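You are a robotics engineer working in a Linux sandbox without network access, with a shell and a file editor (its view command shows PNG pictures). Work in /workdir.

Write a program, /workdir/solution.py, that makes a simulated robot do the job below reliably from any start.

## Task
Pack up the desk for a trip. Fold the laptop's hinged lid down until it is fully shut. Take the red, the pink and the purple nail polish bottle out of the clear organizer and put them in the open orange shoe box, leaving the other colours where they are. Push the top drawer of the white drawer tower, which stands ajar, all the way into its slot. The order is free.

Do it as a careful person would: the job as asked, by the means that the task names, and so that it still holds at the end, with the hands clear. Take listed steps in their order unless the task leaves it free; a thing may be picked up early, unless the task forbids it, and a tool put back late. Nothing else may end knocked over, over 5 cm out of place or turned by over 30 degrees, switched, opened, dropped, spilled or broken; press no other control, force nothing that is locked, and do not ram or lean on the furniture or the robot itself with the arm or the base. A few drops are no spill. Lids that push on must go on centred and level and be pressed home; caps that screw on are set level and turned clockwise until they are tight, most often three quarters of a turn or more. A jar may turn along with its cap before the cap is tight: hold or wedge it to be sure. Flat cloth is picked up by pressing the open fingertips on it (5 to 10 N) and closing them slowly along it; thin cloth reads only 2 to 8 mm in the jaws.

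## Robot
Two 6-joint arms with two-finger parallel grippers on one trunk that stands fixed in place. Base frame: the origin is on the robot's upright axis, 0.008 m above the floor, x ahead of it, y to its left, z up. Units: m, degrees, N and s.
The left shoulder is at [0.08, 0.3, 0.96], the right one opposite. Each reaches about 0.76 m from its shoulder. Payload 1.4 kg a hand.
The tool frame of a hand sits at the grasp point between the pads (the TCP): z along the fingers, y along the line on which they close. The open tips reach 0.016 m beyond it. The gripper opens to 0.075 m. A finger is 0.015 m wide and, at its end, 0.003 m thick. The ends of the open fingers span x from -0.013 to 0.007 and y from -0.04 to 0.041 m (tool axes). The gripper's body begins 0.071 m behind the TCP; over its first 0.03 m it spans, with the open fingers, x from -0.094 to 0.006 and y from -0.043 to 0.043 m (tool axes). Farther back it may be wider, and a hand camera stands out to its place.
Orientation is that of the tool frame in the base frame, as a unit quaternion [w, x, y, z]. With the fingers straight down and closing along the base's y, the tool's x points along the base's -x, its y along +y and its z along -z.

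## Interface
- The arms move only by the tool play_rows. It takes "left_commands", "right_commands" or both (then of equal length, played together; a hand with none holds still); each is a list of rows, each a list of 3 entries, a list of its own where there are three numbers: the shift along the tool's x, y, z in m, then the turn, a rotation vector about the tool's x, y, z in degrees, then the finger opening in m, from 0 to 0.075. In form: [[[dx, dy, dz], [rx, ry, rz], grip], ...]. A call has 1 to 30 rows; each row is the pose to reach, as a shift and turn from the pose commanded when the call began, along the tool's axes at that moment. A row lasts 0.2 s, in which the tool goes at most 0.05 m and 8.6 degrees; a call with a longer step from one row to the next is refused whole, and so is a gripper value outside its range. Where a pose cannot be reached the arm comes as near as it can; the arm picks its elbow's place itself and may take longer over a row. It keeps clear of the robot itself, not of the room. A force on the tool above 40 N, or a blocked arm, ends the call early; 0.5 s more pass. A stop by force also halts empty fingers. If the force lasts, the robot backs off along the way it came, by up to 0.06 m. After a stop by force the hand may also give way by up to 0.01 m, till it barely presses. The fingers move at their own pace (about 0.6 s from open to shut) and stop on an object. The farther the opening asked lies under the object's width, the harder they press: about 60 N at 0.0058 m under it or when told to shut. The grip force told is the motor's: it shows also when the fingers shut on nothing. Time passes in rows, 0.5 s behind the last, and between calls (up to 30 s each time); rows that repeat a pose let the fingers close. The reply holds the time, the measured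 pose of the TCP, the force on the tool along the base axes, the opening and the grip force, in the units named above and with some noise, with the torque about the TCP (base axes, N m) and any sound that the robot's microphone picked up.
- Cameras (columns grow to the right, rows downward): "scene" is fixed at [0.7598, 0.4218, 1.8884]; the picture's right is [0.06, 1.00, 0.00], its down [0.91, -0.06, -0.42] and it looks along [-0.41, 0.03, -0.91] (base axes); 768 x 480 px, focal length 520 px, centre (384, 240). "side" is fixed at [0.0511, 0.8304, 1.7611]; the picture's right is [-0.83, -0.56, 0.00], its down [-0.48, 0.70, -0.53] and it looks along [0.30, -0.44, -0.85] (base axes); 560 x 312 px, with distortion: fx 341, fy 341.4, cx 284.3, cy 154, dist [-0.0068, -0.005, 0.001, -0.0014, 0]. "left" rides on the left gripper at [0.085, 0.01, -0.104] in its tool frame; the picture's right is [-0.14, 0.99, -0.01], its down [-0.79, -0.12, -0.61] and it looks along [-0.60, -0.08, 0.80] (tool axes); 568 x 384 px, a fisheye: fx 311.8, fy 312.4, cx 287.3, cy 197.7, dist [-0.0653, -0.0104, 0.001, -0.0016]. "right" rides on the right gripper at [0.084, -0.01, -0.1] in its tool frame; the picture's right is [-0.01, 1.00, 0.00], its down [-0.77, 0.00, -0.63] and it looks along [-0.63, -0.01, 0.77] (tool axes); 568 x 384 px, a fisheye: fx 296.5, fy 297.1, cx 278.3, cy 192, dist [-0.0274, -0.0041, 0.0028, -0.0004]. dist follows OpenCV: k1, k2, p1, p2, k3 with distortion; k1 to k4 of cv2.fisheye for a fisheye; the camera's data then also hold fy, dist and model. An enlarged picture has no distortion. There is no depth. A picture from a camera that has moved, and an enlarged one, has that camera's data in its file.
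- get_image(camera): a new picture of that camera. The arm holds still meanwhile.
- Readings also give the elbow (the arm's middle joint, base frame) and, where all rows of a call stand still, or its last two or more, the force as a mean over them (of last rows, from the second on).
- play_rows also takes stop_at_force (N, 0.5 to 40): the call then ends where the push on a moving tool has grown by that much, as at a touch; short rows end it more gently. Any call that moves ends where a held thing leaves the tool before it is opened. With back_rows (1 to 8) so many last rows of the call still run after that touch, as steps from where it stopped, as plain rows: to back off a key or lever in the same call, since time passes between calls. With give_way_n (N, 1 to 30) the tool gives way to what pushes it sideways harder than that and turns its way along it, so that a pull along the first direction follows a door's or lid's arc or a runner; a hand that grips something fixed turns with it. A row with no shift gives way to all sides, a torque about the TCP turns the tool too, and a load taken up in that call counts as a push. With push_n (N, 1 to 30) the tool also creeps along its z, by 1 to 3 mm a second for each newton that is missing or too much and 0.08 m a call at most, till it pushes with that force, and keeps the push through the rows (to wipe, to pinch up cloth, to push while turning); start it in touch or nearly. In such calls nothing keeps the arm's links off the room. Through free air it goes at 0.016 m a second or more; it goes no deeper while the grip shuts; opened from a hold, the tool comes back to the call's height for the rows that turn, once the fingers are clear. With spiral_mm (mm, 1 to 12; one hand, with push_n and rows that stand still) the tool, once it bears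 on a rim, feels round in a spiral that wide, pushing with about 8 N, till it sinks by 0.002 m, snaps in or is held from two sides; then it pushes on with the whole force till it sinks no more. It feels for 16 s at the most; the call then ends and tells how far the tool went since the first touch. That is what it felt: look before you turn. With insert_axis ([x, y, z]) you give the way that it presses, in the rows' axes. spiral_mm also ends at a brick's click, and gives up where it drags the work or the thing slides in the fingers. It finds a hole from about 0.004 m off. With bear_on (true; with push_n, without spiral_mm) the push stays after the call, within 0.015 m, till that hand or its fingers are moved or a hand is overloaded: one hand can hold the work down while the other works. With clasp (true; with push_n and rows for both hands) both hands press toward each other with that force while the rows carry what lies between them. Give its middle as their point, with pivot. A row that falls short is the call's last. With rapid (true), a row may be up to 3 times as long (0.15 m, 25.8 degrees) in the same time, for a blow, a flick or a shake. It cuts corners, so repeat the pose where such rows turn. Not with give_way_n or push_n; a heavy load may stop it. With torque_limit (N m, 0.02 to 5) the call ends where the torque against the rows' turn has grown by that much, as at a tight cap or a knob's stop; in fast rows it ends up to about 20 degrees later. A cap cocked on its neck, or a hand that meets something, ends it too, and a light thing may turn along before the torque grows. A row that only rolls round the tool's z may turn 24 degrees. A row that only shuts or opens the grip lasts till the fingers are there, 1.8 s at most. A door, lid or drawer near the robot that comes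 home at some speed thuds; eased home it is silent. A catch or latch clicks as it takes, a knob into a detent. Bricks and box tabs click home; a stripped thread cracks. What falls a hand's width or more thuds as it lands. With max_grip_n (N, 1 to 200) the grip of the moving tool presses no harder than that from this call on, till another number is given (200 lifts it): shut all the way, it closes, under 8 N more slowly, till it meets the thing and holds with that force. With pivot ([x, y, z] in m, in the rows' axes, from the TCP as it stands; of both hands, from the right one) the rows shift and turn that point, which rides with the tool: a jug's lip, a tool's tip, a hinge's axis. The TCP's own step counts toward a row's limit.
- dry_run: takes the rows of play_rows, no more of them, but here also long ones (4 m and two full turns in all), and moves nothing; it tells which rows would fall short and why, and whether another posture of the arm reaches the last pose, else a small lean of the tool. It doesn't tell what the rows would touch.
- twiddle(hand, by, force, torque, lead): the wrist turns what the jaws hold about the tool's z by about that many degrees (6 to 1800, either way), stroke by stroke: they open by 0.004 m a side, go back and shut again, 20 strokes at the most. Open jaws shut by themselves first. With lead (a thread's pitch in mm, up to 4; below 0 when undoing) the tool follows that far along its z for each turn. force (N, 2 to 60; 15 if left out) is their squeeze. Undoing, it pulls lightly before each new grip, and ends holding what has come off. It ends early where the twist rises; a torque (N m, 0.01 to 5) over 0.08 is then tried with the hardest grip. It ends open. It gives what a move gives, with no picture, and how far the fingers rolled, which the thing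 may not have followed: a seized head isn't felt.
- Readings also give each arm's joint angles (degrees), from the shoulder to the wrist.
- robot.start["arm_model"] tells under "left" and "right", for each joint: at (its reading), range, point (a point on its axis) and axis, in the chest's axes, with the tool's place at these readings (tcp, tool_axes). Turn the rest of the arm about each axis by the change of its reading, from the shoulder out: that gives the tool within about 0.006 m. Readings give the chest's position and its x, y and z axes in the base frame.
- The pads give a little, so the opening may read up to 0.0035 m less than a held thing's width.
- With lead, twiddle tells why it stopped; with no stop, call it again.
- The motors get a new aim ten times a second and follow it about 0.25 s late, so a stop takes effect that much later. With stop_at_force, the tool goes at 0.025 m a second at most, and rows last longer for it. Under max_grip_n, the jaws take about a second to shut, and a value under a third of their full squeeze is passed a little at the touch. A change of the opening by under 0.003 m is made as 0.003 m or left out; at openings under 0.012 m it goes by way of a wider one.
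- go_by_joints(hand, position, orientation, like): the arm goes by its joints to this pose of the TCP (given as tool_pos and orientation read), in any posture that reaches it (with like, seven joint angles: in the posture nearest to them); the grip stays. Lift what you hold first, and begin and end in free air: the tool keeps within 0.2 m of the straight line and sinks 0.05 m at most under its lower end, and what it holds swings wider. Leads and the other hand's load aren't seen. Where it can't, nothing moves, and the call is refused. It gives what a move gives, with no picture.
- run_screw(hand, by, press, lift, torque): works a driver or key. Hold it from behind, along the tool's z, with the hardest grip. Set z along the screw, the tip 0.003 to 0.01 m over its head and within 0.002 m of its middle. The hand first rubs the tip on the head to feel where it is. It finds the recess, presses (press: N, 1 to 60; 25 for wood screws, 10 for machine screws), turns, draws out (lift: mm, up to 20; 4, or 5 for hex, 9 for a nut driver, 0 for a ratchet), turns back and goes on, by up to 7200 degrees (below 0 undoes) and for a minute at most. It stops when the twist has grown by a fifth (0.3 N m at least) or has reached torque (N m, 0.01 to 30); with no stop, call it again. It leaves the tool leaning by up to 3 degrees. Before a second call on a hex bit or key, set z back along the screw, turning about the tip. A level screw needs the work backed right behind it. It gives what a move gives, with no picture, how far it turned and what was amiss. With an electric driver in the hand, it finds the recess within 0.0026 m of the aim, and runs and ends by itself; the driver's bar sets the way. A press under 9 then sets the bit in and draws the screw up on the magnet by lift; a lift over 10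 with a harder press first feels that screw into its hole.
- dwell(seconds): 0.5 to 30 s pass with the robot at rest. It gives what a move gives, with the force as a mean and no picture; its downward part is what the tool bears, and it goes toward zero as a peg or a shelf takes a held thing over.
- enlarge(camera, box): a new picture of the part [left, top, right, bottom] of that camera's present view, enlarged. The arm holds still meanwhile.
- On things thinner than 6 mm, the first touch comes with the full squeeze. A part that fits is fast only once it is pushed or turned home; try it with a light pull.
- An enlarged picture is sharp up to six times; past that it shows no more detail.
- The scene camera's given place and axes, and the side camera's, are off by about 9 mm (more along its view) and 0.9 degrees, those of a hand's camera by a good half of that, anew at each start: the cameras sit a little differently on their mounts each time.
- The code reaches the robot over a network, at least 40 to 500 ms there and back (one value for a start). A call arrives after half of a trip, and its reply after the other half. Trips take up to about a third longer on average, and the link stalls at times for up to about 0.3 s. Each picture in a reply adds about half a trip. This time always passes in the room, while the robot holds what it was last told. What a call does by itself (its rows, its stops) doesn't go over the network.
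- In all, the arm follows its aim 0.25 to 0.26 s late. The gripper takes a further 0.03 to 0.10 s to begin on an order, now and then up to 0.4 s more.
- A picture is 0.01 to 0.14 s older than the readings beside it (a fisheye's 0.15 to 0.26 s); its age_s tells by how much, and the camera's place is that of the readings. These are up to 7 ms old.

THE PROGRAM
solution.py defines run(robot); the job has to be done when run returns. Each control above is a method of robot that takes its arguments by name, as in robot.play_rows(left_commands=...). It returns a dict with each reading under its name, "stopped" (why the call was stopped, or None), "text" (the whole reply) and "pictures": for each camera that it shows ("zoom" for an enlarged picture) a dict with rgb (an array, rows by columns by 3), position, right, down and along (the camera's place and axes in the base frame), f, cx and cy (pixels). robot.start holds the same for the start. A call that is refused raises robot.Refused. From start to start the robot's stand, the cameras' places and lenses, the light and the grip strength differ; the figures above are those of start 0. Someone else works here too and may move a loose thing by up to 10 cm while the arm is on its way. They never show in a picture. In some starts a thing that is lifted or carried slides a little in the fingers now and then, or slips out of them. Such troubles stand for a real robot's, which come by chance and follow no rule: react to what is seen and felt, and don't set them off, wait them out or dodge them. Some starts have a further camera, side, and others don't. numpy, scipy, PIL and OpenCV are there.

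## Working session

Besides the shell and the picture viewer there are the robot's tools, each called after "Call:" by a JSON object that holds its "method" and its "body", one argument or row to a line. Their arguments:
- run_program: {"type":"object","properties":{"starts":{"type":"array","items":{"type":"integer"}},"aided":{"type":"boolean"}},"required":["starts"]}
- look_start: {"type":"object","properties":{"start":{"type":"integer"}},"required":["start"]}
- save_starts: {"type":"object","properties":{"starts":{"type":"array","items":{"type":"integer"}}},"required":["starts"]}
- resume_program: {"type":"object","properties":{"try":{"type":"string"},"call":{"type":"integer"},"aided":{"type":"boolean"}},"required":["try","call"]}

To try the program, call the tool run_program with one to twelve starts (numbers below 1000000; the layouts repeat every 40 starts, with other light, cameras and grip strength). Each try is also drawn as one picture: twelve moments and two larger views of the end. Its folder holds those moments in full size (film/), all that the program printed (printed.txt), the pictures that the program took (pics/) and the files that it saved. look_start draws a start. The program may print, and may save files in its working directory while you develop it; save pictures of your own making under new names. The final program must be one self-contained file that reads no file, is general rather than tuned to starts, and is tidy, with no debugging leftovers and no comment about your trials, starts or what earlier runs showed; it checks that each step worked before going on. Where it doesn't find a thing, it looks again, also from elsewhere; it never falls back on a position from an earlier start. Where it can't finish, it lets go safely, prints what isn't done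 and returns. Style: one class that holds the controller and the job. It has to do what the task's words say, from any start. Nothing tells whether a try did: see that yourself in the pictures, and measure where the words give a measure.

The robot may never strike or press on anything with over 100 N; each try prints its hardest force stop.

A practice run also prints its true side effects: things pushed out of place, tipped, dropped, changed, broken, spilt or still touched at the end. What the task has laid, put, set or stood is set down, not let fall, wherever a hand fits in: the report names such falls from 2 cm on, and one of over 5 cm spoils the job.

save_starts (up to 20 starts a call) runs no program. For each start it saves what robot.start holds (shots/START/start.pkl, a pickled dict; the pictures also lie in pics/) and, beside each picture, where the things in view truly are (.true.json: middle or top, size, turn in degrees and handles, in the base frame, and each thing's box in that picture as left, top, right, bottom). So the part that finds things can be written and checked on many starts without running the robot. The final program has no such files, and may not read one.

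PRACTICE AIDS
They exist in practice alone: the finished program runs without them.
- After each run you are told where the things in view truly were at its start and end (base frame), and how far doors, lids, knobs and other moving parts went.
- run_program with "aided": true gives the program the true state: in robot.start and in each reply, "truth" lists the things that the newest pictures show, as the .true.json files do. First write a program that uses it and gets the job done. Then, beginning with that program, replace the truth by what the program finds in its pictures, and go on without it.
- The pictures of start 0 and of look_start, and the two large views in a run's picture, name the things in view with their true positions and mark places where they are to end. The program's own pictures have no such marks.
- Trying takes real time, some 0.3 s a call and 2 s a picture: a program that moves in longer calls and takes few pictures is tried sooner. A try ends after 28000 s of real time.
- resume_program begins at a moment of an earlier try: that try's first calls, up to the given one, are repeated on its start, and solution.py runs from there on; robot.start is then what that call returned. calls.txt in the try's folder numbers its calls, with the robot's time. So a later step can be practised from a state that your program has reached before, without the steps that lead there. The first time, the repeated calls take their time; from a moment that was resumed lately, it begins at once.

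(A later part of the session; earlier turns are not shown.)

```bash
cd /workdir && cat dev/parts/a_head.py dev/parts/b_geom.py dev/parts/b_kin.py
```

```text
"""Pack up the desk: shut the laptop, push the drawer home, box three nail polishes.

The program keeps a small geometric model of the desk and fits its edges to the
pictures. The scene camera places the furniture and the things on it; a hand's own
camera then tells where that hand really is among them before it touches anything.

Unless said otherwise, places are in the desk frame: the origin is the middle of the
front edge of the drawer tower's top, x runs to the wall, y to the left and z up.
"""
import collections
import contextlib
import functools
import itertools

import cv2
import numpy as np
from scipy.spatial.transform import Rotation

# Shapes of the furniture and the things (m).
TOWER_HEIGHT = 0.75
TOWER_TOP = (-0.0015, 0.408, -0.135, 0.135)
TOWER_SLAB = 0.024
DESK_TOP = (0.04, 0.6, 0.154, 1.2)
DESK_LEVEL, DESK_SLAB = 0.010, 0.028
DRAWER_FRONT = (0.015, 0.030, 0.112, -0.035)    # when shut: face, back, half width, top
DRAWER_HANDLE = (-0.021, -0.095, 0.0045, 0.04)  # its bar when shut: x, z, radius, half length
LAMP_SHADE = (0.24, 0.287, 0.345, 0.07)         # middle, lower rim, radius
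BOX_SIZE = np.array([0.3085, 0.1887, 0.1155])
BOX_WALL = 0.004
BOX_DOUBT = (0.001, 0.001, 0.2, 0.004)
HINGE_LEVEL, LID_LENGTH, LID_BACK = DESK_LEVEL + 0.018, 0.222, 0.004
SCREEN = (0.026, 0.209, 0.153)                  # from the hinge: near, far, half width
KEYBOARD = (0.0125, 0.1205, 0.148)
BOTTLE_BODY = (0.0131, 0.0, 0.038, 0.006, 0.006)   # radius, foot, top, their roundings
BOTTLE_CAP = (0.0072, 0.0373, 0.0696, 0.0, 0.0003)
BOTTLE_BALLS = (((0, 0, 0.013, 0.013), (0, 0, 0.026, 0.013), 2),
                ((0, 0, 0.048, 0.007), (0, 0, 0.063, 0.007), 2))
TILTS = {0: 1.0, 90: 0.7, 60: 0.62, 30: 0.62}   # how a bottle may rest, and how likely that is
ORGANIZER_FLOOR, ORGANIZER_RIM = 0.004, 0.05
RELAY_SPOTS = np.array(list(itertools.product((0.04, 0.06, 0.08), (0.04, 0.065, 0.09), [0])))

# The robot: places in the base frame, the hand's parts in the tool frame.
SHOULDERS = {"left": (0.06, 0.3, 0.96), "right": (0.06, -0.3, 0.96)}
OTHER = {"left": "right", "right": "left"}
PARK_HEADINGS = {"left": -30, "right": -40}
PLATFORM = (-0.03, 0.19, -0.41, 0.41, 0.84, 0.895)
UPPER_ARM, FOREARM, WRIST_LINK = 0.264, 0.2523, 0.074
EASY_REACH = 0.38
MOST_PUSH = 33                                  # N
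STIFFNESS = np.radians([80, 80, 80, 10, 10, 10])   # of the joints, N m a degree
WRIST = (-0.0435, 0.0, -0.1665)
FINGER_INNER = ((0.005, 0.0004, 0.016), (-0.0068, 0.0, 0.0143), (-0.04, 0.0013, -0.025))
FINGER_OUTER = ((0.0055, 0.0029, 0.016), (0.006, 0.0075, -0.012), (0.007, 0.0182, -0.04))
FINGERTIP = (0.006, 0.0, 0.016)
HAND_CAMERA = (0.085, 0.0, -0.1)
PAD = (-0.001, 0.0, 0.005)
KNUCKLE = (-0.034, 0.0, -0.008)
# Chains of balls: first and last ball (x, y, z, radius), and their number.
FINGER_BALLS = (((0.003, 0.002, 0.013, 0.003), (0.003, 0.004, -0.012, 0.004), 4),
                ((0.001, 0.006, -0.024, 0.006), (-0.004, 0.011, -0.055, 0.011), 3),
                ((-0.007, 0.002, 0.012, 0.003), (-0.085, 0.01, -0.058, 0.011), 6))
HAND_BALLS = (((-0.005, -0.036, -0.08, 0.011), (-0.005, 0.036, -0.08, 0.011), 4),
              ((-0.083, -0.036, -0.08, 0.011), (-0.083, 0.036, -0.08, 0.011), 3),
              ((-0.044, 0, -0.11, 0.034), (-0.044, 0, -0.17, 0.034), 2),
              ((-0.075, 0, -0.185, 0.038), (-0.11, 0, -0.185, 0.038), 2),
              ((0, 0, -0.122, 0.007), (0.07, 0, -0.122, 0.007), 7),
              ((0.09, -0.008, -0.115, 0.017), (0.09, 0.008, -0.115, 0.017), 2))
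WIDE, SHUT = 0.075, 0.0
YAWS, PITCHES = np.arange(-60, 61, 7.5), np.arange(10, 61, 4)

# How log(RGB) steps across an edge from outside to inside; 1 is a clear step.
PALE = np.array([0.0, 0.0, 3.0])
DARK = np.array([-1.0, -1.0, -1.0])
ORANGE = np.array([4.0, -2.0, -2.0])
TEAL = np.array([-3.0, 1.5, 1.5])
# The polishes in log(RGB): hue and its tolerance (degrees), least and most saturation.
POLISH = {"red": (0, 16, 0.3, 2.0), "pink": (-27, 17, 0.15, 0.6), "purple": (-85, 27, 0.12, 1.0)}
CHROMA = np.array([[2, -1, -1], [0, 3 ** 0.5, -3 ** 0.5]]) / 6 ** 0.5

X, Y, Z = np.eye(3)


def frame(position=(0, 0, 0), turn=(0, 0, 0)):
    """A 4 x 4 pose from a position and a rotation vector in degrees."""
    pose = np.eye(4)
    pose[:3, :3] = cv2.Rodrigues(np.radians(np.asarray(turn, float)))[0]
    pose[:3, 3] = position
    return pose


def turn_of(pose):
    return Rotation.from_matrix(pose[:3, :3]).as_rotvec(degrees=True)


def apply(pose, points):
    return np.asarray(points, float) @ pose[:3, :3].T + pose[:3, 3]


def within(pose, points):
    """The points in the axes of a pose."""
    return (np.asarray(points, float) - pose[:3, 3]) @ pose[:3, :3]


def unit(vectors):
    return vectors / (np.linalg.norm(vectors, axis=-1, keepdims=True) + 1e-12)


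def project(view, points):
    """Pixels of points that are given in the camera's axes."""
    radius = np.hypot(points[..., 0], points[..., 1]) + 1e-12
    angle = np.minimum(np.arctan2(radius, points[..., 2]), 1.3)
    bend = view.get("dist")
    if view.get("model") == "fisheye":
        spread = angle * np.polyval([*bend[::-1], 1], angle ** 2)
    else:
        spread = np.tan(angle)
        if bend is not None:
            spread = spread * np.polyval([bend[1], bend[0], 1], np.minimum(spread, 1.5) ** 2)
    focal = np.array([view["f"], view.get("fy", view["f"])])
    return points[..., :2] * (spread / radius)[..., None] * focal + (view["cx"], view["cy"])


def sample(image, pixels):
    """Values of an image at a 2-D array of pixels; NaN beyond its border."""
    at = (pixels - 0.5).astype(np.float32)
    return cv2.remap(image, at[..., 0], at[..., 1], cv2.INTER_LINEAR, borderValue=(np.nan,) * 4)


# An outline is an array of edge points, each with four rows: its place, the direction
# along the edge, the direction to the inside and the colour step (zero where hidden).

def outline(places, along, inward, step):
    return np.stack(np.broadcast_arrays(places, along, inward, step), axis=1)


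def straight(start, end, inward, step, count=12):
    span = np.subtract(end, start)
    shares = (np.arange(count)[:, None] + 0.5) / count
    return outline(start + shares * span, unit(span), inward, step)


def placed(pose, edges):
    edges = edges.copy()
    edges[:, :3] = edges[:, :3] @ pose[:3, :3].T
    edges[:, 0] += pose[:3, 3]
    return edges


def sides(x0, x1, y0, y1, z):
    """Front, back, right and left side of a level rectangle as (start, end, inward)."""
    a, b, c, d = np.array([[x0, y0, z], [x0, y1, z], [x1, y0, z], [x1, y1, z]])
    return (a, b, X), (d, c, -X), (c, a, Y), (b, d, -Y)


def slab_side(side, thickness, eye, count):
    """A side of a pale board: its lower edge where the eye sees its face."""
    start, end, inward = side
    if (eye - start) @ inward < 0:
        return straight(start - thickness * Z, end - thickness * Z, inward + Z, PALE, count)
    return straight(start, end, inward, PALE, count)


def desk_pose(world):
    return frame(world["desk"][:3], world["desk"][3] * Z)


def furniture_outline(world, eye):
    front, back, right, left = sides(*TOWER_TOP, 0.0)
    desk_front, _, desk_right, _ = sides(*DESK_TOP, DESK_LEVEL)
    return np.concatenate([
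        slab_side(front, TOWER_SLAB, eye, 20), slab_side(back, 0.0, eye, 14),
        slab_side(right, 0.0, eye, 24), slab_side(left, 0.0, eye, 20),
        slab_side(desk_front, DESK_SLAB, eye, 50), slab_side(desk_right, DESK_SLAB, eye, 16)])


def drawer_outline(world, eye):
    face, back, half, top = DRAWER_FRONT
    x, z, radius, length = DRAWER_HANDLE
    out = world["drawer"][0]
    panel = sides(face - out, back - out, -0.9 * half, 0.9 * half, top)[1]
    bar = np.array([x - out, 0, z])
    across = radius * unit(np.cross(Y, eye - bar))
    return np.concatenate([straight(*panel, PALE * (out > back + 0.005), 20)] + [
        straight(bar + side - length * Y, bar + side + length * Y, -unit(side), DARK)
        for side in (across, -across)])


def organizer_pose(world):
    x, y, yaw, *_ = world["organizer"]
    return frame((x, y, 0), yaw * Z)


def organizer_outline(world, eye):
    depth, width = world["organizer"][3:] / 2
    rim = sides(-depth, depth, -width, width, ORGANIZER_RIM)
    edges = np.concatenate([straight(*side, 2 * DARK) for side in rim])
    return placed(organizer_pose(world), edges)


def box_pose(world):
    x, y, yaw, _ = world["box"]
    return frame((x, y, DESK_LEVEL), yaw * Z)


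def box_outline(world, eye):
    pose = box_pose(world)
    eye = within(pose, eye)
    length, width, height = BOX_SIZE * world["box"][3]
    front, back, right, left = sides(-length / 2, length / 2, -width / 2, width / 2, height)
    rim = front, left, back, right
    facing = [(eye - start) @ inward < 0 for start, _, inward in rim]
    edges = []
    for i, (start, end, inward) in enumerate(rim):
        foot = start - height * Z
        edges += [straight(start, end, -Z, ORANGE * (facing[i] or eye[2] > height), 24),
                  straight(foot, end - height * Z, Z, ORANGE * facing[i], 16),
                  straight(start, foot, -unit(foot), ORANGE * (facing[i] != facing[i - 1]), 8)]
    return placed(pose, np.concatenate(edges))


def lid_pose(world, angle):
    """Axes of the lid at this opening: -x runs from the hinge to its free edge."""
    x, y, yaw, _ = world["laptop"]
    return frame((x, y, HINGE_LEVEL), yaw * Z) @ frame(turn=angle * Y)


def laptop_outline(world, eye):
    edges = []
    for (near, far, half), angle, step in ((SCREEN, world["laptop"][3], TEAL), (KEYBOARD, 0, DARK)):
        panel = [straight(*side, step, 18) for side in sides(-far, -near, -half, half, -0.002)]
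        edges.append(placed(lid_pose(world, angle), np.concatenate(panel)))
    return np.concatenate(edges)


def drum_outline(shape, eye, step):
    """Silhouette of an upright cylinder with rounded ends."""
    radius, foot, top, foot_round, top_round = shape
    bearing = np.arctan2(eye[1], eye[0])
    angles = bearing + (np.arange(20) + 0.5) * np.pi / 10
    radial = np.stack([np.cos(angles), np.sin(angles), 0 * angles], axis=1)
    along = radial[:, [1, 0, 2]] * (-1, 1, 0)
    edges = []
    for level, rounding, end in ((foot, foot_round, -1), (top, top_round, 1)):
        ring = (radius - rounding) * radial + (level - end * rounding) * Z
        sight = eye - ring
        outward = unit(radial * sight[:, 2:] - Z * (sight * radial).sum(1, keepdims=True))
        outward *= np.sign(sight[:, 2:])
        edges.append(outline(ring + rounding * outward, along, -outward,
                             step * (end * outward[:, 2:] > 0)))
    distance = np.hypot(eye[0], eye[1])
    for side in (-1, 1):
        angle = bearing + side * np.arccos(radius / max(distance, radius))
        out = np.array([np.cos(angle), np.sin(angle), 0])
        edges.append(straight(radius * out + (foot + foot_round) * Z,
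                              radius * out + (top - top_round) * Z,
                              -out, step * (distance > 0.2 * abs(eye[2])), 8))
    return np.concatenate(edges)


def sized(world, shape):
    """The shape of a bottle's body or cap, scaled in width and height as the bottles were seen."""
    return shape * world["bottle size"][[0, 1, 1, 0, 0]]


def bottle_pose(world, name):
    """A bottle's entry is its foot, then its tilt about x and y, then its heading."""
    foot, turn = world[name].reshape(2, 3)
    return frame(foot, turn * Z) @ frame(turn=turn * (1, 1, 0))


def bottle_entry(pose):
    """The entry of a bottle in this pose; only one that lies is given a heading."""
    axis = pose[:3, 2]
    if axis[2] < 0.7:
        turn = 0, np.arccos(axis[2]), np.arctan2(axis[1], axis[0])
    else:
        turn = unit(np.cross(Z, axis)) * np.arccos(min(axis[2], 1))
    return np.array([*pose[:3, 3], *np.degrees(turn)])


def in_sight(world, eye, points):
    """Which points the shoe box's walls leave in view of an eye above it."""
    pose, size = box_pose(world), BOX_SIZE * world["box"][3]
    eye, points = within(pose, eye), within(pose, points)
    share = np.clip((size[2] - points[..., 2:]) / (eye - points)[..., 2:], 0, 1)
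    below, above = ((np.abs(at[..., :2]) < size[:2] / 2).all(-1)
                    for at in (points, points + share * (eye - points)))
    return (below == above) | (points[..., 2] > size[2])


def bottle_outlines(world, eye, name):
    """The outline of a bottle's body, which goes by the bottle's name, and that of its cap."""
    pose, hue = bottle_pose(world, name), np.radians(POLISH[name][0])
    tint = 6 * np.array([np.cos(hue), np.sin(hue)]) @ CHROMA
    for label, shape, step in ((name, BOTTLE_BODY, tint), ("cap", BOTTLE_CAP, DARK)):
        yield label, placed(pose, drum_outline(sized(world, shape), within(pose, eye), step))


def fingers_outline(opening):
    """The fingertips as the hand's camera sees them, in the tool frame."""
    edges = [straight(FINGER_INNER[0], FINGER_OUTER[0], -Z, DARK, 4)]
    for corners, inward in ((FINGER_INNER, Y), (FINGER_OUTER, -Y)):
        edges += [straight(a, b, inward, DARK, 10) for a, b in itertools.pairwise(corners)]
    finger = placed(frame(opening / 2 * Y), np.concatenate(edges))
    mirrored = finger.copy()
    mirrored[:, :3, 1] *= -1
    return np.concatenate([finger, mirrored])


def trace(view, camera, edges):
    """Pixels, inward normals and colour steps of an outline seen from a camera's pose."""
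    places = edges[:, 0]
    points = np.stack([places, places + 1e-4 * edges[:, 1], places + 1e-4 * edges[:, 2]])
    pixels, along, inward = project(view, within(camera, points))
    normals = unit(along - pixels)[:, ::-1] * (1, -1)
    normals *= np.sign((normals * (inward - pixels)).sum(1, keepdims=True))
    return pixels, normals, edges[:, 3]


def nearest_edges(view, pixels, normals, steps, reach):
    """Offset (px) to the fitting edge along each normal; whether there is one; visibility."""
    offsets = np.arange(-reach - 1.5, reach + 1.6, 0.5)
    strips = sample(view["log"], pixels[:, None] + normals[:, None] * offsets[:, None])
    level = (strips * steps[:, None]).sum(2)
    slope = level[:, 4:] - level[:, :-4]
    before, at, after = slope[:, :-2], slope[:, 1:-1], slope[:, 2:]
    offsets = offsets[3:-3]
    peak = (at > before) & (at >= after) & (at > 0.15)
    merit = np.where(peak, np.minimum(at, 1.0), 0) * np.exp(-0.7 * (offsets / reach) ** 2)
    best = np.arange(len(pixels)), merit.argmax(1)
    found = peak[best]
    bend = np.minimum(before[best] - 2 * at[best] + after[best], -1e-6)
    offset = offsets[best[1]] + 0.25 * (before[best] - after[best]) / bend
    visible = np.isfinite(at[:, len(offsets) // 2]) & steps.any(1)
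    return np.where(found, offset, 0), found, visible


def likely_shifts(view, pixels, normals, steps, motion, count):
    """Search for the parameter shifts (in sigmas) that lay an outline on the picture."""
    random = np.random.default_rng(0)
    used = steps.any(1)
    pixels, motion = pixels[used].astype(np.float32), motion[:, used].astype(np.float32)
    weights = (normals[used, :, None] * steps[used, None, :]).reshape(-1, 6).astype(np.float32)
    seen = np.isfinite(view["log"]).astype(np.float32)
    height, width = seen.shape[:2]
    shifts = random.normal(size=(6000, len(motion))) * 1.2
    for blur, scatter in ((6.0, 0.3), (4.0, 0.15), (2.5, 0.07), (2.0, None)):
        smooth = (cv2.GaussianBlur(np.nan_to_num(view["log"]), (0, 0), blur)
                  / (cv2.GaussianBlur(seen, (0, 0), blur) + 1e-6))
        slopes = np.dstack([np.gradient(smooth, axis=k) * seen for k in (1, 0)]) * 2.5 * blur
        slopes[[0, -1]] = slopes[:, [0, -1]] = 0
        at = (pixels + np.tensordot(shifts.astype(np.float32), motion, 1)).astype(np.int32)
        met = slopes[at[..., 1].clip(0, height - 1), at[..., 0].clip(0, width - 1)]
        score = np.tanh(np.einsum("hnk,nk->hn", met, weights).clip(-0.2, None) / 2).sum(1)
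        shifts = shifts[np.argsort(0.2 * (shifts ** 2).sum(1) - score)[:100]]
        if scatter:
            brood = shifts.repeat(30, axis=0)
            shifts = np.vstack([shifts, brood + scatter * random.normal(size=brood.shape)])
    chosen = []
    for shift in shifts:
        if all(np.median(np.abs(np.tensordot(shift - other, motion, 1))) > 1.5 for other in chosen):
            chosen.append(shift)
    return chosen[:count]


def guess_desks(view, count=4):
    """Rough places for the furniture: pale tops with coloured floor in front of them."""
    cell, half, yaws = 0.01, 70, range(-90, 91, 3)
    x, y = np.meshgrid(np.arange(-0.6, 1.6, cell), np.arange(-1.3, 1.5, cell))
    ground = np.dstack([x, y, np.full_like(x, TOWER_HEIGHT)])
    plan = sample(view["log"], project(view, within(view["pose"], ground)))
    pale = np.nan_to_num(np.clip((0.3 - (plan[..., 0] - plan[..., 2])) * 6, -1, 1))
    pale[(pale > 0) & (plan[..., 2] < np.log(130))] = 0
    around = np.dstack([*np.meshgrid(*[np.arange(-half, half + 1) * cell] * 2),
                        np.zeros((2 * half + 1,) * 2)])
    scores = []
    for yaw in yaws:
        u, v, _ = np.moveaxis(within(frame(turn=yaw * Z), around), 2, 0)
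        tower, desk = ((u > x0) & (u < x1) & (v > y0) & (v < y1)
                       for x0, x1, y0, y1 in (TOWER_TOP, DESK_TOP))
        floor = ~tower & ~desk & (u > -0.15) & (u < 0.35) & (v > -0.25)
        pattern = 1.5 * tower + desk * (u < 0.2) * np.sign(v - 0.37) - floor
        scores.append(cv2.filter2D(pale, -1, pattern.astype(np.float32)))
    scores = np.array(scores) * (np.hypot(x, y) < 0.9)
    for _ in range(count):
        turn, *best = np.unravel_index(scores.argmax(), scores.shape)
        at = x[*best], y[*best]
        scores[:, np.hypot(x - at[0], y - at[1]) < 0.12] = 0
        yield np.array([*at, TOWER_HEIGHT, yaws[turn]])


def balanced(view):
    """The picture's log(RGB) less that of its white surfaces."""
    pixels = view["log"][::4, ::4].reshape(-1, 3)
    pixels = pixels[pixels.max(1) < np.log(272)]
    pale = pixels.min(1) >= np.quantile(pixels.min(1), 0.8)
    return view["log"] - np.median(pixels[pale], axis=0)


def polish_mask(view, name):
    hue, tolerance, least, most = POLISH[name]
    tint = balanced(view) @ CHROMA.T @ (1, 1j) * np.exp(-1j * np.radians(hue))
    return (np.abs(np.angle(tint, deg=True)) < tolerance) & (least < abs(tint)) & (abs(tint) < most)


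def cap_mask(view):
    shade = balanced(view)
    return (shade.max(2) < -0.75) & (np.ptp(shade, axis=2) < 0.3)


def peaks(scores, grid, least, count):
    """The places of the highest scores, at least a bottle's width apart."""
    for _ in range(count):
        best = np.unravel_index(scores.argmax(), scores.shape)
        if scores[best] < least:
            break
        yield grid[best]
        scores = scores * (np.linalg.norm(grid - grid[best], axis=2) > 0.026)


def resting_entries(place, tilt):
    """Entries of a bottle that rests near a place with this tilt, heading every way."""
    near, headings = np.arange(-0.012, 0.013, 0.004), np.arange(0, 360 if tilt else 1, 20)
    entries = np.array(list(itertools.product(near, near, [0], [0], [tilt], headings)))
    entries[:, :3] += place + BOTTLE_BODY[0] * (Z - axes_of(entries))
    return entries


def axes_of(entries):
    """The long axes of bottles."""
    turns = np.radians(entries[:, 3:])
    tilts, headings = Rotation.from_rotvec(turns * (X + Y)), Rotation.from_rotvec(turns * Z)
    return (headings * tilts).apply(Z)



# A stance is a pose of the tool as (x, y, z, yaw, pitch, lean). At zero the fingers point
# down and close along y; pitch swings them forward, lean tips the line they close on.

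def poses_of(stances):
    stances = np.reshape(stances, (-1, 6))
    angles = stances[:, [3, 5, 4]] * (1, 1, -1) + (0, 0, 180)
    poses = np.tile(np.eye(4), (len(stances), 1, 1))
    poses[:, :3, :3] = Rotation.from_euler("ZXY", angles, degrees=True).as_matrix()
    poses[:, :3, 3] = stances[:, :3]
    return poses


def stance_of(pose):
    yaw, lean, swing = Rotation.from_matrix(pose[:3, :3]).as_euler("ZXY", degrees=True)
    return np.array([*pose[:3, 3], yaw, -swing % 360 - 180, lean])


def stances_at(places, yaws, pitches, part=(0, 0, 0), leans=(0,)):
    """Every stance that brings a part of the hand to one of the places."""
    stances = np.array([[*place, *angles] for place, *angles
                        in itertools.product(places, yaws, pitches, leans)], float)
    stances[:, :3] -= poses_of(stances)[:, :3, :3] @ part
    return stances


def eyes_of(stances):
    return poses_of(stances)[:, :3] @ (*HAND_CAMERA, 1)


def moved(stances, shift):
    return stances + np.array([*shift, 0, 0, 0])


def balls_of(chains):
    return np.concatenate([np.linspace(*chain) for chain in chains])


def block(x0, x1, y0, y1, z0, z1, pose=np.eye(4), rounding=0.0):
    """An obstacle: a cuboid in the axes of a pose, grown all round by the rounding."""
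    low, high = np.array([x0, y0, z0]), np.array([x1, y1, z1])
    return pose @ frame((low + high) / 2), (high - low) / 2, rounding


def walls(pose, length, width, height):
    for start, end, inward in sides(-length / 2, length / 2, -width / 2, width / 2, 0):
        corners = np.sort([start, end + BOX_WALL * inward + height * Z], axis=0)
        yield block(*corners.T.ravel(), pose)


def distance_to(obstacle, points):
    pose, half, rounding = obstacle
    beyond = np.abs(within(pose, points.reshape(-1, 3))) - half
    deepest = np.maximum(np.maximum(beyond[:, 0], beyond[:, 1]), beyond[:, 2])
    apart = np.sqrt(np.maximum(beyond, 0) ** 2 @ np.ones(3))
    return (apart + np.minimum(deepest, 0) - rounding).reshape(points.shape[:-1])


def outside(pose, size, place):
    """How far a place lies outside a level rectangle about a pose."""
    return (np.abs(within(pose, place)[:2]) - size / 2).max()


def arm_posture(shoulder, tools):
    """For tool poses in the base frame: a point on each joint's axis, these axes, and the
    room (m) that is left to full stretch and to the wrist's limits."""
    wrist = tools[:, :3, :3] @ WRIST + tools[:, :3, 3]
    out = unit((wrist - shoulder) * (1, 1, 0))

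    def angle_of(vectors):
        return np.pi - np.arctan2((vectors * out).sum(1), -vectors[:, 2])

    def toward(angle):
        return out * np.sin(angle)[:, None] + Z * np.cos(angle)[:, None]

    hand_angle = angle_of(tools[:, :3, 2])
    joint = wrist - WRIST_LINK * toward(hand_angle)
    span = joint - shoulder - 0.02 * out
    reach = np.linalg.norm(span, axis=1)
    bend = (FOREARM ** 2 + reach ** 2 - UPPER_ARM ** 2) / (2 * FOREARM * reach)
    forearm_angle = angle_of(span) + np.arccos(bend.clip(-1, 1))
    flex = np.degrees(hand_angle - forearm_angle) - 13.7
    side, across = np.cross(Z, out), toward(hand_angle + np.pi / 2)
    roll = np.arccos((tools[:, :3, 0] * across).sum(1).clip(-1, 1))
    room = (UPPER_ARM + FOREARM - 0.003 - reach, ((wrist - shoulder) * out).sum(1) - 0.1,
            (88 - np.abs(flex)) * 0.002, (90 - np.degrees(roll)) * 0.001)
    points = (0 * out + shoulder, joint - span, joint - FOREARM * toward(forearm_angle),
              joint, wrist, wrist)
    axes = 0 * out + Z, side, side, side, across, tools[:, :3, 2]
    return [np.stack(columns, axis=1) for columns in (points, axes, room)]


def wound_up(shoulder, pose, force, moment=0.0):
    """The aim at which the soft joints make a tool in this pose exert a force and a moment."""
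    (points,), (axes,), _ = arm_posture(shoulder, pose[None])
    torques = ((np.cross(pose[:3, 3] - points, force) + moment) * axes).sum(1)
    turns = axes * (torques / STIFFNESS)[:, None]
    bends = [frame(point, turn) @ frame(-point) for point, turn in zip(points, turns)]
    return np.linalg.multi_dot([*bends, pose])


def crowding(gaps):
    """A cost that grows as gaps shrink below a comfortable 25 mm."""
    return (np.maximum(1 - gaps / 0.025, 0) ** 3).sum(1)


def resampled(marks, effort, count):
    """So many points along a polyline, evenly spaced by the effort of its legs."""
    done = np.concatenate([[0], np.cumsum(effort + 1e-9)])
    return np.column_stack([np.interp(np.linspace(0, done[-1], count), done, column)
                            for column in np.transpose(marks)])


def effort_of(marks):
    """Length of each leg between shift-and-turn marks, with a degree counting 4 mm."""
    legs = np.diff(marks, axis=0).reshape(-1, 2, 3)
    return (np.linalg.norm(legs, axis=2) * (1, 0.004)).max(1)



def steps_from(start, poses):
    return [[*step[:3, 3], *turn_of(step)] for step in np.linalg.inv(start) @ poses]


def calls_along(poses, pace):
    """Cut a way into calls of rows that are pace (m) long: each call's steps and last pose."""
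    marks = steps_from(poses[0], poses)
    effort = effort_of(marks)
    rows = resampled(marks, effort, int(effort.sum() / pace) + 2)
    poses = [poses[0] @ frame(row[:3], row[3:]) for row in (*rows, rows[-1])]
    for first in range(0, len(poses) - 1, 30):
        part = poses[first + 1:first + 31]
        yield steps_from(poses[first], part), part[-1]
```

```bash
cd /workdir && cat dev/parts/c_ctl.py dev/parts/d_see.py
```

```text
class DeskPacker:
    """The controller and the job. A step that does not work raises RuntimeError."""

    def __init__(self, robot):
        self.robot, self.state = robot, robot.start
        self.opening = {"left": WIDE, "right": WIDE}
        # What is known: the cameras' and hands' errors here, the things once they are seen.
        self.world = {key: np.zeros(6) for key in
                      ("scene", "side", "left", "right", "left mount", "right mount")}
        self.world.update({"desk": np.zeros(4), "bottle size": np.ones(2)})
        self.mount_quality = {"left": 0.0, "right": 0.0}
        self.located = set()
        self.shut = set()
        self.failures = collections.Counter()
        self.aim = {}
        self.bystanders = []
        self.held = {}

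    # ------------------------------------------------------------------ moving

    def reading(self, hand):
        turn = Rotation.from_quat(np.roll(self.state[hand + "_orientation"], -1))
        return frame(self.state[hand + "_tool_pos"], turn.as_rotvec(degrees=True))

    def corrected(self, hand, reading, world):
        """Where a hand truly is at a reading of its motors."""
        shift, turn = world[hand].reshape(2, 3)
        return frame(shift) @ np.linalg.inv(desk_pose(world)) @ reading @ frame(turn=turn)

    def as_read(self, hand, poses):
        shift, turn = self.world[hand].reshape(2, 3)
        return desk_pose(self.world) @ frame(-shift) @ poses @ frame(turn=-turn)

    def pose(self, hand):
        return self.corrected(hand, self.reading(hand), self.world)

    def stance(self, hand):
        return stance_of(self.pose(hand))

    def force(self, hand):
        return self.state[hand + "_wrist_force"] @ desk_pose(self.world)[:3, :3]

    def play(self, hand, steps, **options):
        """Play rows of shifts and turns; returns whether the arm took all of them."""
        rows = [[step[:3], step[3:], self.opening[hand]] for step in np.array(steps).tolist()]
        self.state = self.robot.play_rows(**{hand + "_commands": rows}, **options)
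        return not self.state["stopped"] and "out of reach" not in self.state["text"]

    def grip(self, hand, opening):
        if opening != self.opening[hand]:
            self.opening[hand] = opening
            self.play(hand, np.zeros((2, 6)), max_grip_n=40)

    def follow(self, hand, stances, pace=0.025):
        """Move through stances in free air, by pace (m) a row."""
        aims = self.as_read(hand, poses_of(stances))
        for steps, self.aim[hand] in calls_along([self.reading(hand), *aims], pace):
            if not self.play(hand, steps):
                miss = np.linalg.norm((self.reading(hand) - self.aim[hand])[:3, 3])
                if self.state["stopped"] or miss > 0.03:
                    raise RuntimeError(self.state["stopped"] or f"the {hand} arm fell short")

    def aim_for(self, hand, stance, force):
        pose, = self.as_read(hand, poses_of(stance))
        return wound_up(SHOULDERS[hand], pose, desk_pose(self.world)[:3, :3] @ force)

    def give(self, hand, stance, force):
        """How far the aim has to lie beyond a stance for the hand to press with a force."""
        aim = self.corrected(hand, self.aim_for(hand, stance, force), self.world)
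        return aim[:3, 3] - stance[:3]

    def bear_on(self, hand, stance, force):
        """Aim a hand that touches something so that it presses with a force (N) at a stance.

        Such a hand lags far behind its aim, so the rows count from the last aim.
        Returns whether the arm took the new aim.
        """
        way = self.aim[hand], self.aim_for(hand, stance, force)
        for steps, self.aim[hand] in calls_along(way, 0.012):
            if not self.play(hand, steps):
                self.aim[hand] = self.felt_aim(hand)
                return False
        return True

    def felt_aim(self, hand):
        """Where a hand is aimed, judging by the load on its motors."""
        force, moment = -np.array([self.state[hand + "_wrist_force"], self.state[hand + "_moment"]])
        return wound_up(SHOULDERS[hand], self.reading(hand), force, moment)

    def settle(self, hand, stance, tolerance=0.002, rounds=4):
        """Work off what friction and sag have left between the hand and a stance."""
        for _ in range(rounds):
            miss = self.stance(hand) - stance
            if np.linalg.norm(miss[:3]) < tolerance and np.abs(miss[3:]).max() < 2.5:
                break
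            if self.force(hand) @ unit(miss[:3]) > 13:
                self.aim[hand] = self.felt_aim(hand)
                self.bear_on(hand, self.stance(hand), 0 * Z)
                raise RuntimeError(f"the {hand} hand has met something")
            self.follow(hand, stance + 0.2 * miss, pace=0.01)

    def push_home(self, hand, marks):
        """Push a stiff part through stances, as hard as it takes, and then ease off.

        Returns whether the part came to bear on a stop at the last stance.
        """
        legs = np.linalg.norm(np.diff(marks, axis=0)[:, :3], axis=1)
        way = resampled(marks, legs, int(legs.sum() / 0.002) + 2)
        ahead = unit(np.gradient(way[:, :3], axis=0))
        push, sliding, reached, home = 0.0, 12.0, 0, False
        for _ in range(len(way) // 6 + 20):
            before, last = self.stance(hand), reached
            reached = np.linalg.norm((way - before)[:, :3], axis=1).argmin()
            i = min(reached + np.clip(reached - last + 2, 2, 10), len(way) - 1)
            taken = self.bear_on(hand, way[i], push * ahead[i])
            after = before if self.state["stopped"] else self.stance(hand)
            short, gained = np.diff([way[i], after, before], axis=0)[:, :3] @ -ahead[i]
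            spare = MOST_PUSH - max(push - 4, np.linalg.norm(self.force(hand)))
            arrived = i == len(way) - 1 and short < 0.008
            if gained > 0.005 and reached > 2:
                sliding = push
            bears = push > sliding + 7 or not taken or (spare < 2 and gained < 0.002)
            if self.state["stopped"] or (arrived and (bears or short < -0.02)):
                home = arrived and short > -0.015
                break
            softness = self.give(hand, way[i], ahead[i]) @ ahead[i]
            more = 4 if arrived else short / softness + 2.5 * (gained < 0.002)
            push += min(more, spare) if taken else -2
        self.bear_on(hand, self.stance(hand), 0 * Z)
        return home

    # ------------------------------------------------------------------ finding a way

    def bottle_blocks(self, ignore):
        """Body and cap of each bottle that is neither ignored nor carried."""
        names = self.world.keys() - ignore - {name for name, _ in self.held.values()}
        poses = [bottle_pose(self.world, name) for name in POLISH if name in names]
        for pose in poses + [frame(place) for place in self.bystanders]:
            for radius, foot, top, *_ in sized(self.world, (BOTTLE_BODY, BOTTLE_CAP)):
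                yield block(0, 0, 0, 0, foot + radius, top - 0.6 * radius, pose, radius)

    def obstacles(self, hand, ignore):
        world = self.world
        x, y, rim, radius = LAMP_SHADE
        other = poses_of(self.parked(OTHER[hand], PARK_HEADINGS[OTHER[hand]]))[0]
        yield block(*PLATFORM, np.linalg.inv(desk_pose(world)), 0.01)
        yield block(-0.1, 0.08, -0.02, 0.02, -0.25, -0.02, other, 0.05)
        yield block(x, x + 0.3, y, y, rim + 0.05, 1.0, rounding=radius + 0.015)
        yield block(*TOWER_TOP, -TOWER_SLAB, 0)
        yield block(DRAWER_FRONT[0], *TOWER_TOP[1:], -0.7, -TOWER_SLAB)
        yield block(*DESK_TOP, -0.1, DESK_LEVEL)
        yield block(DRAWER_HANDLE[0] - world["drawer"][0] - 0.005 + 0.1 * ("drawer" in ignore), 0.2,
                    -DRAWER_FRONT[2], DRAWER_FRONT[2], -0.16, DRAWER_FRONT[3])
        yield from walls(box_pose(world), *BOX_SIZE * world["box"][3])
        if "organizer" not in ignore:
            yield from walls(organizer_pose(world), *world["organizer"][3:], ORGANIZER_RIM)
        if "laptop" in world and "laptop" not in ignore:
            for angle in (0, world["laptop"][3]):
                yield block(-LID_LENGTH, 0, -0.165, 0.165, -0.01, LID_BACK, lid_pose(world, angle))
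        yield from self.bottle_blocks(ignore)

    def load(self, hand):
        """The held bottle as balls in the tool frame."""
        balls = balls_of(BOTTLE_BALLS) * self.world["bottle size"][[0, 0, 1, 0]]
        return np.column_stack([apply(self.held[hand][1], balls[:, :3]), balls[:, 3]])

    def gaps(self, hand, stances, opening=None, ignore=()):
        """For each stance: the gap to every obstacle, and the room left in the joints."""
        poses = poses_of(stances)
        finger = balls_of(FINGER_BALLS)
        finger[:, 1] += (self.state[hand + "_grip_width"] if opening is None else opening) / 2
        balls = [finger, finger * (1, -1, 1, 1), balls_of(HAND_BALLS)]
        if hand in self.held:
            balls.append(self.load(hand))
        balls = np.concatenate(balls)
        joints, _, room = arm_posture(SHOULDERS[hand], self.as_read(hand, poses))
        forearm = np.linspace(joints[:, 2], joints[:, 3], 4, axis=1)
        centres = np.concatenate([balls[:, :3] @ poses[:, :3, :3].mT + poses[:, None, :3, 3],
                                  within(desk_pose(self.world), forearm)], axis=1)
        radii = np.concatenate([balls[:, 3], np.full(forearm.shape[1], 0.04)])
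        gaps = [(distance_to(obstacle, centres) - radii).min(1)
                for obstacle in self.obstacles(hand, ignore)]
        return np.column_stack([*gaps, room])

    def rate(self, hand, stances, shifts=(), **hand_state):
        """Cost of each stance together with its shifted companions: over 5 for a touch."""
        gaps = np.hstack([self.gaps(hand, moved(stances, shift), **hand_state)
                          for shift in (0 * Z, *shifts)])
        return crowding(gaps) + 1000 * np.maximum(0.005 - gaps, 0).sum(1)

    def choose(self, hand, stances, dislike=0.0, **options):
        """The roomiest of these stances, allowing for a dislike of some."""
        return stances[np.argmin(self.rate(hand, stances, **options) + dislike)]

    def relaxed(self, hand, marks):
        """A way through stances, relaxed like a rubber band that the obstacles push on."""
        effort, units = effort_of(marks), np.repeat((0.01, 2), 3)
        path = resampled(marks, effort, int(effort.sum() / 0.018) + 3) / units
        count = len(path) - 2
        tension = 0.05 * (2 * np.eye(count) - np.eye(count, k=1) - np.eye(count, k=-1))
        probes = np.vstack([np.zeros(6), 0.02 * np.eye(6)])[:, None]
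        for stride in np.geomspace(0.8, 0.1, 40):
            gaps = self.gaps(hand, (path[1:-1] + probes) * units)
            cost = crowding(gaps).reshape(len(probes), count)
            push = (cost[0] - cost[1:]).T / 0.02 + 0.05 * np.diff(path, 2, axis=0)
            along = unit(path[2:] - path[:-2])
            push -= along * (push * along).sum(1, keepdims=True)
            step = np.linalg.solve(8 * tension + 0.15 * np.eye(count), push)
            path[1:-1] += step / np.maximum(np.linalg.norm(step, axis=1, keepdims=True) / stride, 1)
            path = resampled(path, np.linalg.norm(np.diff(path, axis=0), axis=1), len(path))
        return path * units

    def route(self, hand, goal):
        """A clear way to a stance: an arch, drawn back or raised if need be."""
        start = self.stance(hand)
        rise = np.linalg.norm((goal - start)[:2]) * (0.15 if hand in self.held else 1.5)
        arch = np.array([start, goal])
        arch[:, 2] = np.maximum(arch[:, 2], np.minimum(0.23, arch[:, 2].max() + rise))
        for detour in (0 * Z, 0.08 * Z, -0.1 * X, 0.15 * (Z - X)):
            path = self.relaxed(hand, [start, *moved(arch, detour), goal])
            gaps = self.gaps(hand, path)
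            if (gaps.min(0) > np.minimum(gaps[[0, -1]].min(0), 0) - 0.004).all():
                return path[1:]
        raise RuntimeError(f"there is no clear way for the {hand} hand")

    def go(self, hand, goal, tolerance=0.012):
        self.park(OTHER[hand])
        self.follow(hand, self.route(hand, goal), pace=0.018 if hand in self.held else 0.025)
        self.settle(hand, goal, tolerance)

    def parked(self, hand, heading):
        """A stance close to the shoulder, at a heading in the base frame."""
        pose = frame(SHOULDERS[hand], heading * Z) @ poses_of([0.26, 0, 0.07, 0, 25, 0])[0]
        return stance_of(self.corrected(hand, pose, self.world))

    def tuck_in(self, hand):
        """Park a hand while nothing is known: draw it in first, then swing it round."""
        x, y, _ = self.reading(hand)[:3, 3] - SHOULDERS[hand]
        headings = np.linspace(np.degrees(np.arctan2(y, x)), PARK_HEADINGS[hand], 8)
        self.follow(hand, [self.parked(hand, heading) for heading in headings])

    def park(self, hand):
        goal = self.parked(hand, PARK_HEADINGS[hand])
        if np.linalg.norm((self.stance(hand) - goal)[:3]) > 0.05:
            self.follow(hand, self.route(hand, goal))

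    # ------------------------------------------------------------------ seeing

    def picture(self, camera, box=None):
        """A new picture, with what the hand or the lens's rim hides blanked out."""
        if box is None:
            view = dict(self.robot.get_image(camera=camera)["pictures"][camera])
        else:
            view = dict(self.robot.enlarge(camera=camera, box=box)["pictures"]["zoom"])
        axes = np.column_stack([view["right"], view["down"], view["along"]])
        view["name"], view["pose"] = camera, frame(view["position"], turn_of(axes))
        view["log"] = cv2.GaussianBlur(np.log(view["rgb"].astype(np.float32) + 20), (0, 0), 0.8)
        if camera in self.opening:
            view["reading"] = self.reading(camera)
            view["pose"] = np.linalg.inv(view["reading"]) @ view["pose"]
            view["whole"] = view["log"].copy()
            view["log"][self.blind_spots(view)] = np.nan
        return view

    def blind_spots(self, view):
        hand = view["name"]
        rows, columns = np.indices(view["rgb"].shape[:2])
        rim = np.hypot(columns - view["cx"], rows - view["cy"]) > 0.8 * view["f"]
        mask = (rim & (cv2.blur(view["rgb"], (5, 5)).max(2) < 14)).astype(np.uint8)
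        camera = view["pose"] @ frame(*self.world[hand + " mount"].reshape(2, 3))
        finger = np.array([*FINGER_INNER, *FINGER_OUTER, (0.007, 0.024, -0.055),
                           (0.007, 0.024, -0.071), (0.007, 0, -0.071), (-0.095, 0, -0.05)])
        finger[:, 1] += self.state[hand + "_grip_width"] / 2
        plate = list(itertools.product((-0.094, 0.006), (-0.045, 0, 0.045), (-0.06, -0.1)))
        for part in (finger, finger * (1, -1, 1), plate):
            hull = cv2.convexHull(project(view, within(camera, part)).astype(np.int32))
            cv2.fillConvexPoly(mask, hull, 1)
        return cv2.dilate(mask, np.ones((7, 7), np.uint8)) > 0

    def camera_pose(self, view, world):
        name = view["name"]
        if name in self.opening:
            mount = view["pose"] @ frame(*world[name + " mount"].reshape(2, 3))
            return self.corrected(name, view["reading"], world) @ mount
        error = frame(*world[name].reshape(2, 3))
        return np.linalg.inv(desk_pose(world)) @ view["pose"] @ error

    def outlines(self, names, view, world, eye):
        """The outlines of the named things, by name, as far as the shoe box leaves them in view."""
        fixed = {"furniture": furniture_outline, "drawer": drawer_outline, "box": box_outline,
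                 "laptop": laptop_outline, "organizer": organizer_outline}
        edges = {}
        for name in names:
            if name in fixed:
                edges[name] = fixed[name](world, eye)
            elif name == "fingers":
                hand = self.corrected(view["name"], view["reading"], world)
                opening = self.state[view["name"] + "_grip_width"]
                edges[name] = placed(hand, fingers_outline(opening))
            else:
                edges.update(bottle_outlines(world, eye, name))
        for name in edges.keys() - {"box", "fingers"} if "box" in world else ():
            edges[name][:, 3] *= in_sight(world, eye, edges[name][:, 0])[:, None]
        return edges

    def fit(self, view, names, doubts, search=True, world=None):
        """Fit the named things' outlines to a picture.

        doubts gives the standard deviations of the entries of the world that may change.
        Returns the fitted world and, for each thing, the share of its edges that matched.
        """
        start = world or self.world
        sigmas = np.concatenate(list(doubts.values()))
        free = np.eye(len(sigmas))[sigmas > 0] * sigmas
        cuts = np.cumsum([len(doubt) for doubt in doubts.values()])

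        def shifted(shift):
            parts = np.split(shift @ free, cuts[:-1])
            return {**start, **{key: start[key] + part for key, part in zip(doubts, parts)}}

        def traced(shift):
            trial = shifted(shift)
            camera = self.camera_pose(view, trial)
            edges = self.outlines(names, view, trial, camera[:3, 3])
            owners = np.repeat(list(edges), [len(points) for points in edges.values()])
            return trace(view, camera, np.concatenate(list(edges.values()))), owners

        def motion_at(shift, pixels):
            nudged = np.array([traced(shift + 1e-5 * e)[0][0] for e in np.eye(len(shift))])
            return np.where(np.abs(nudged - pixels) < 0.05, nudged - pixels, 0) / 1e-5

        def refined(shift, reaches):
            for reach in reaches:
                (pixels, normals, steps), _ = traced(shift)
                offset, found, _ = nearest_edges(view, pixels, normals, steps, reach)
                slope = (motion_at(shift, pixels) * normals).sum(2)
                change = np.zeros(len(shift))
                for slack in np.geomspace(reach, max(reach / 3, 1.0), 5):
                    weight = found / (slack + (offset - change @ slope) ** 2 / slack) ** 2
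                    change = np.linalg.solve((slope * weight) @ slope.T + 4 * np.eye(len(shift)),
                                             (slope * weight) @ offset - 4 * shift)
                shift = shift + change
            lines, owner = traced(shift)
            offset, found, visible = nearest_edges(view, *lines, 2)
            merit = (found * np.exp(-0.5 * offset ** 2)).sum() - 0.5 * shift @ shift
            shares = {name: found[owner == name].sum() / max(visible[owner == name].sum(), 20)
                      for name in np.unique(owner).tolist()}
            return merit, shift, shares

        seeds = [np.zeros(len(free))]
        if search:
            lines, _ = traced(seeds[0])
            seeds += likely_shifts(view, *lines, motion_at(seeds[0], lines[0]), 5)
        _, shift, _ = max((refined(seed, (7, 4, 3)) for seed in seeds), key=lambda r: r[0])
        _, shift, shares = refined(shift, (3, 2, 2))
        return shifted(shift), shares
```

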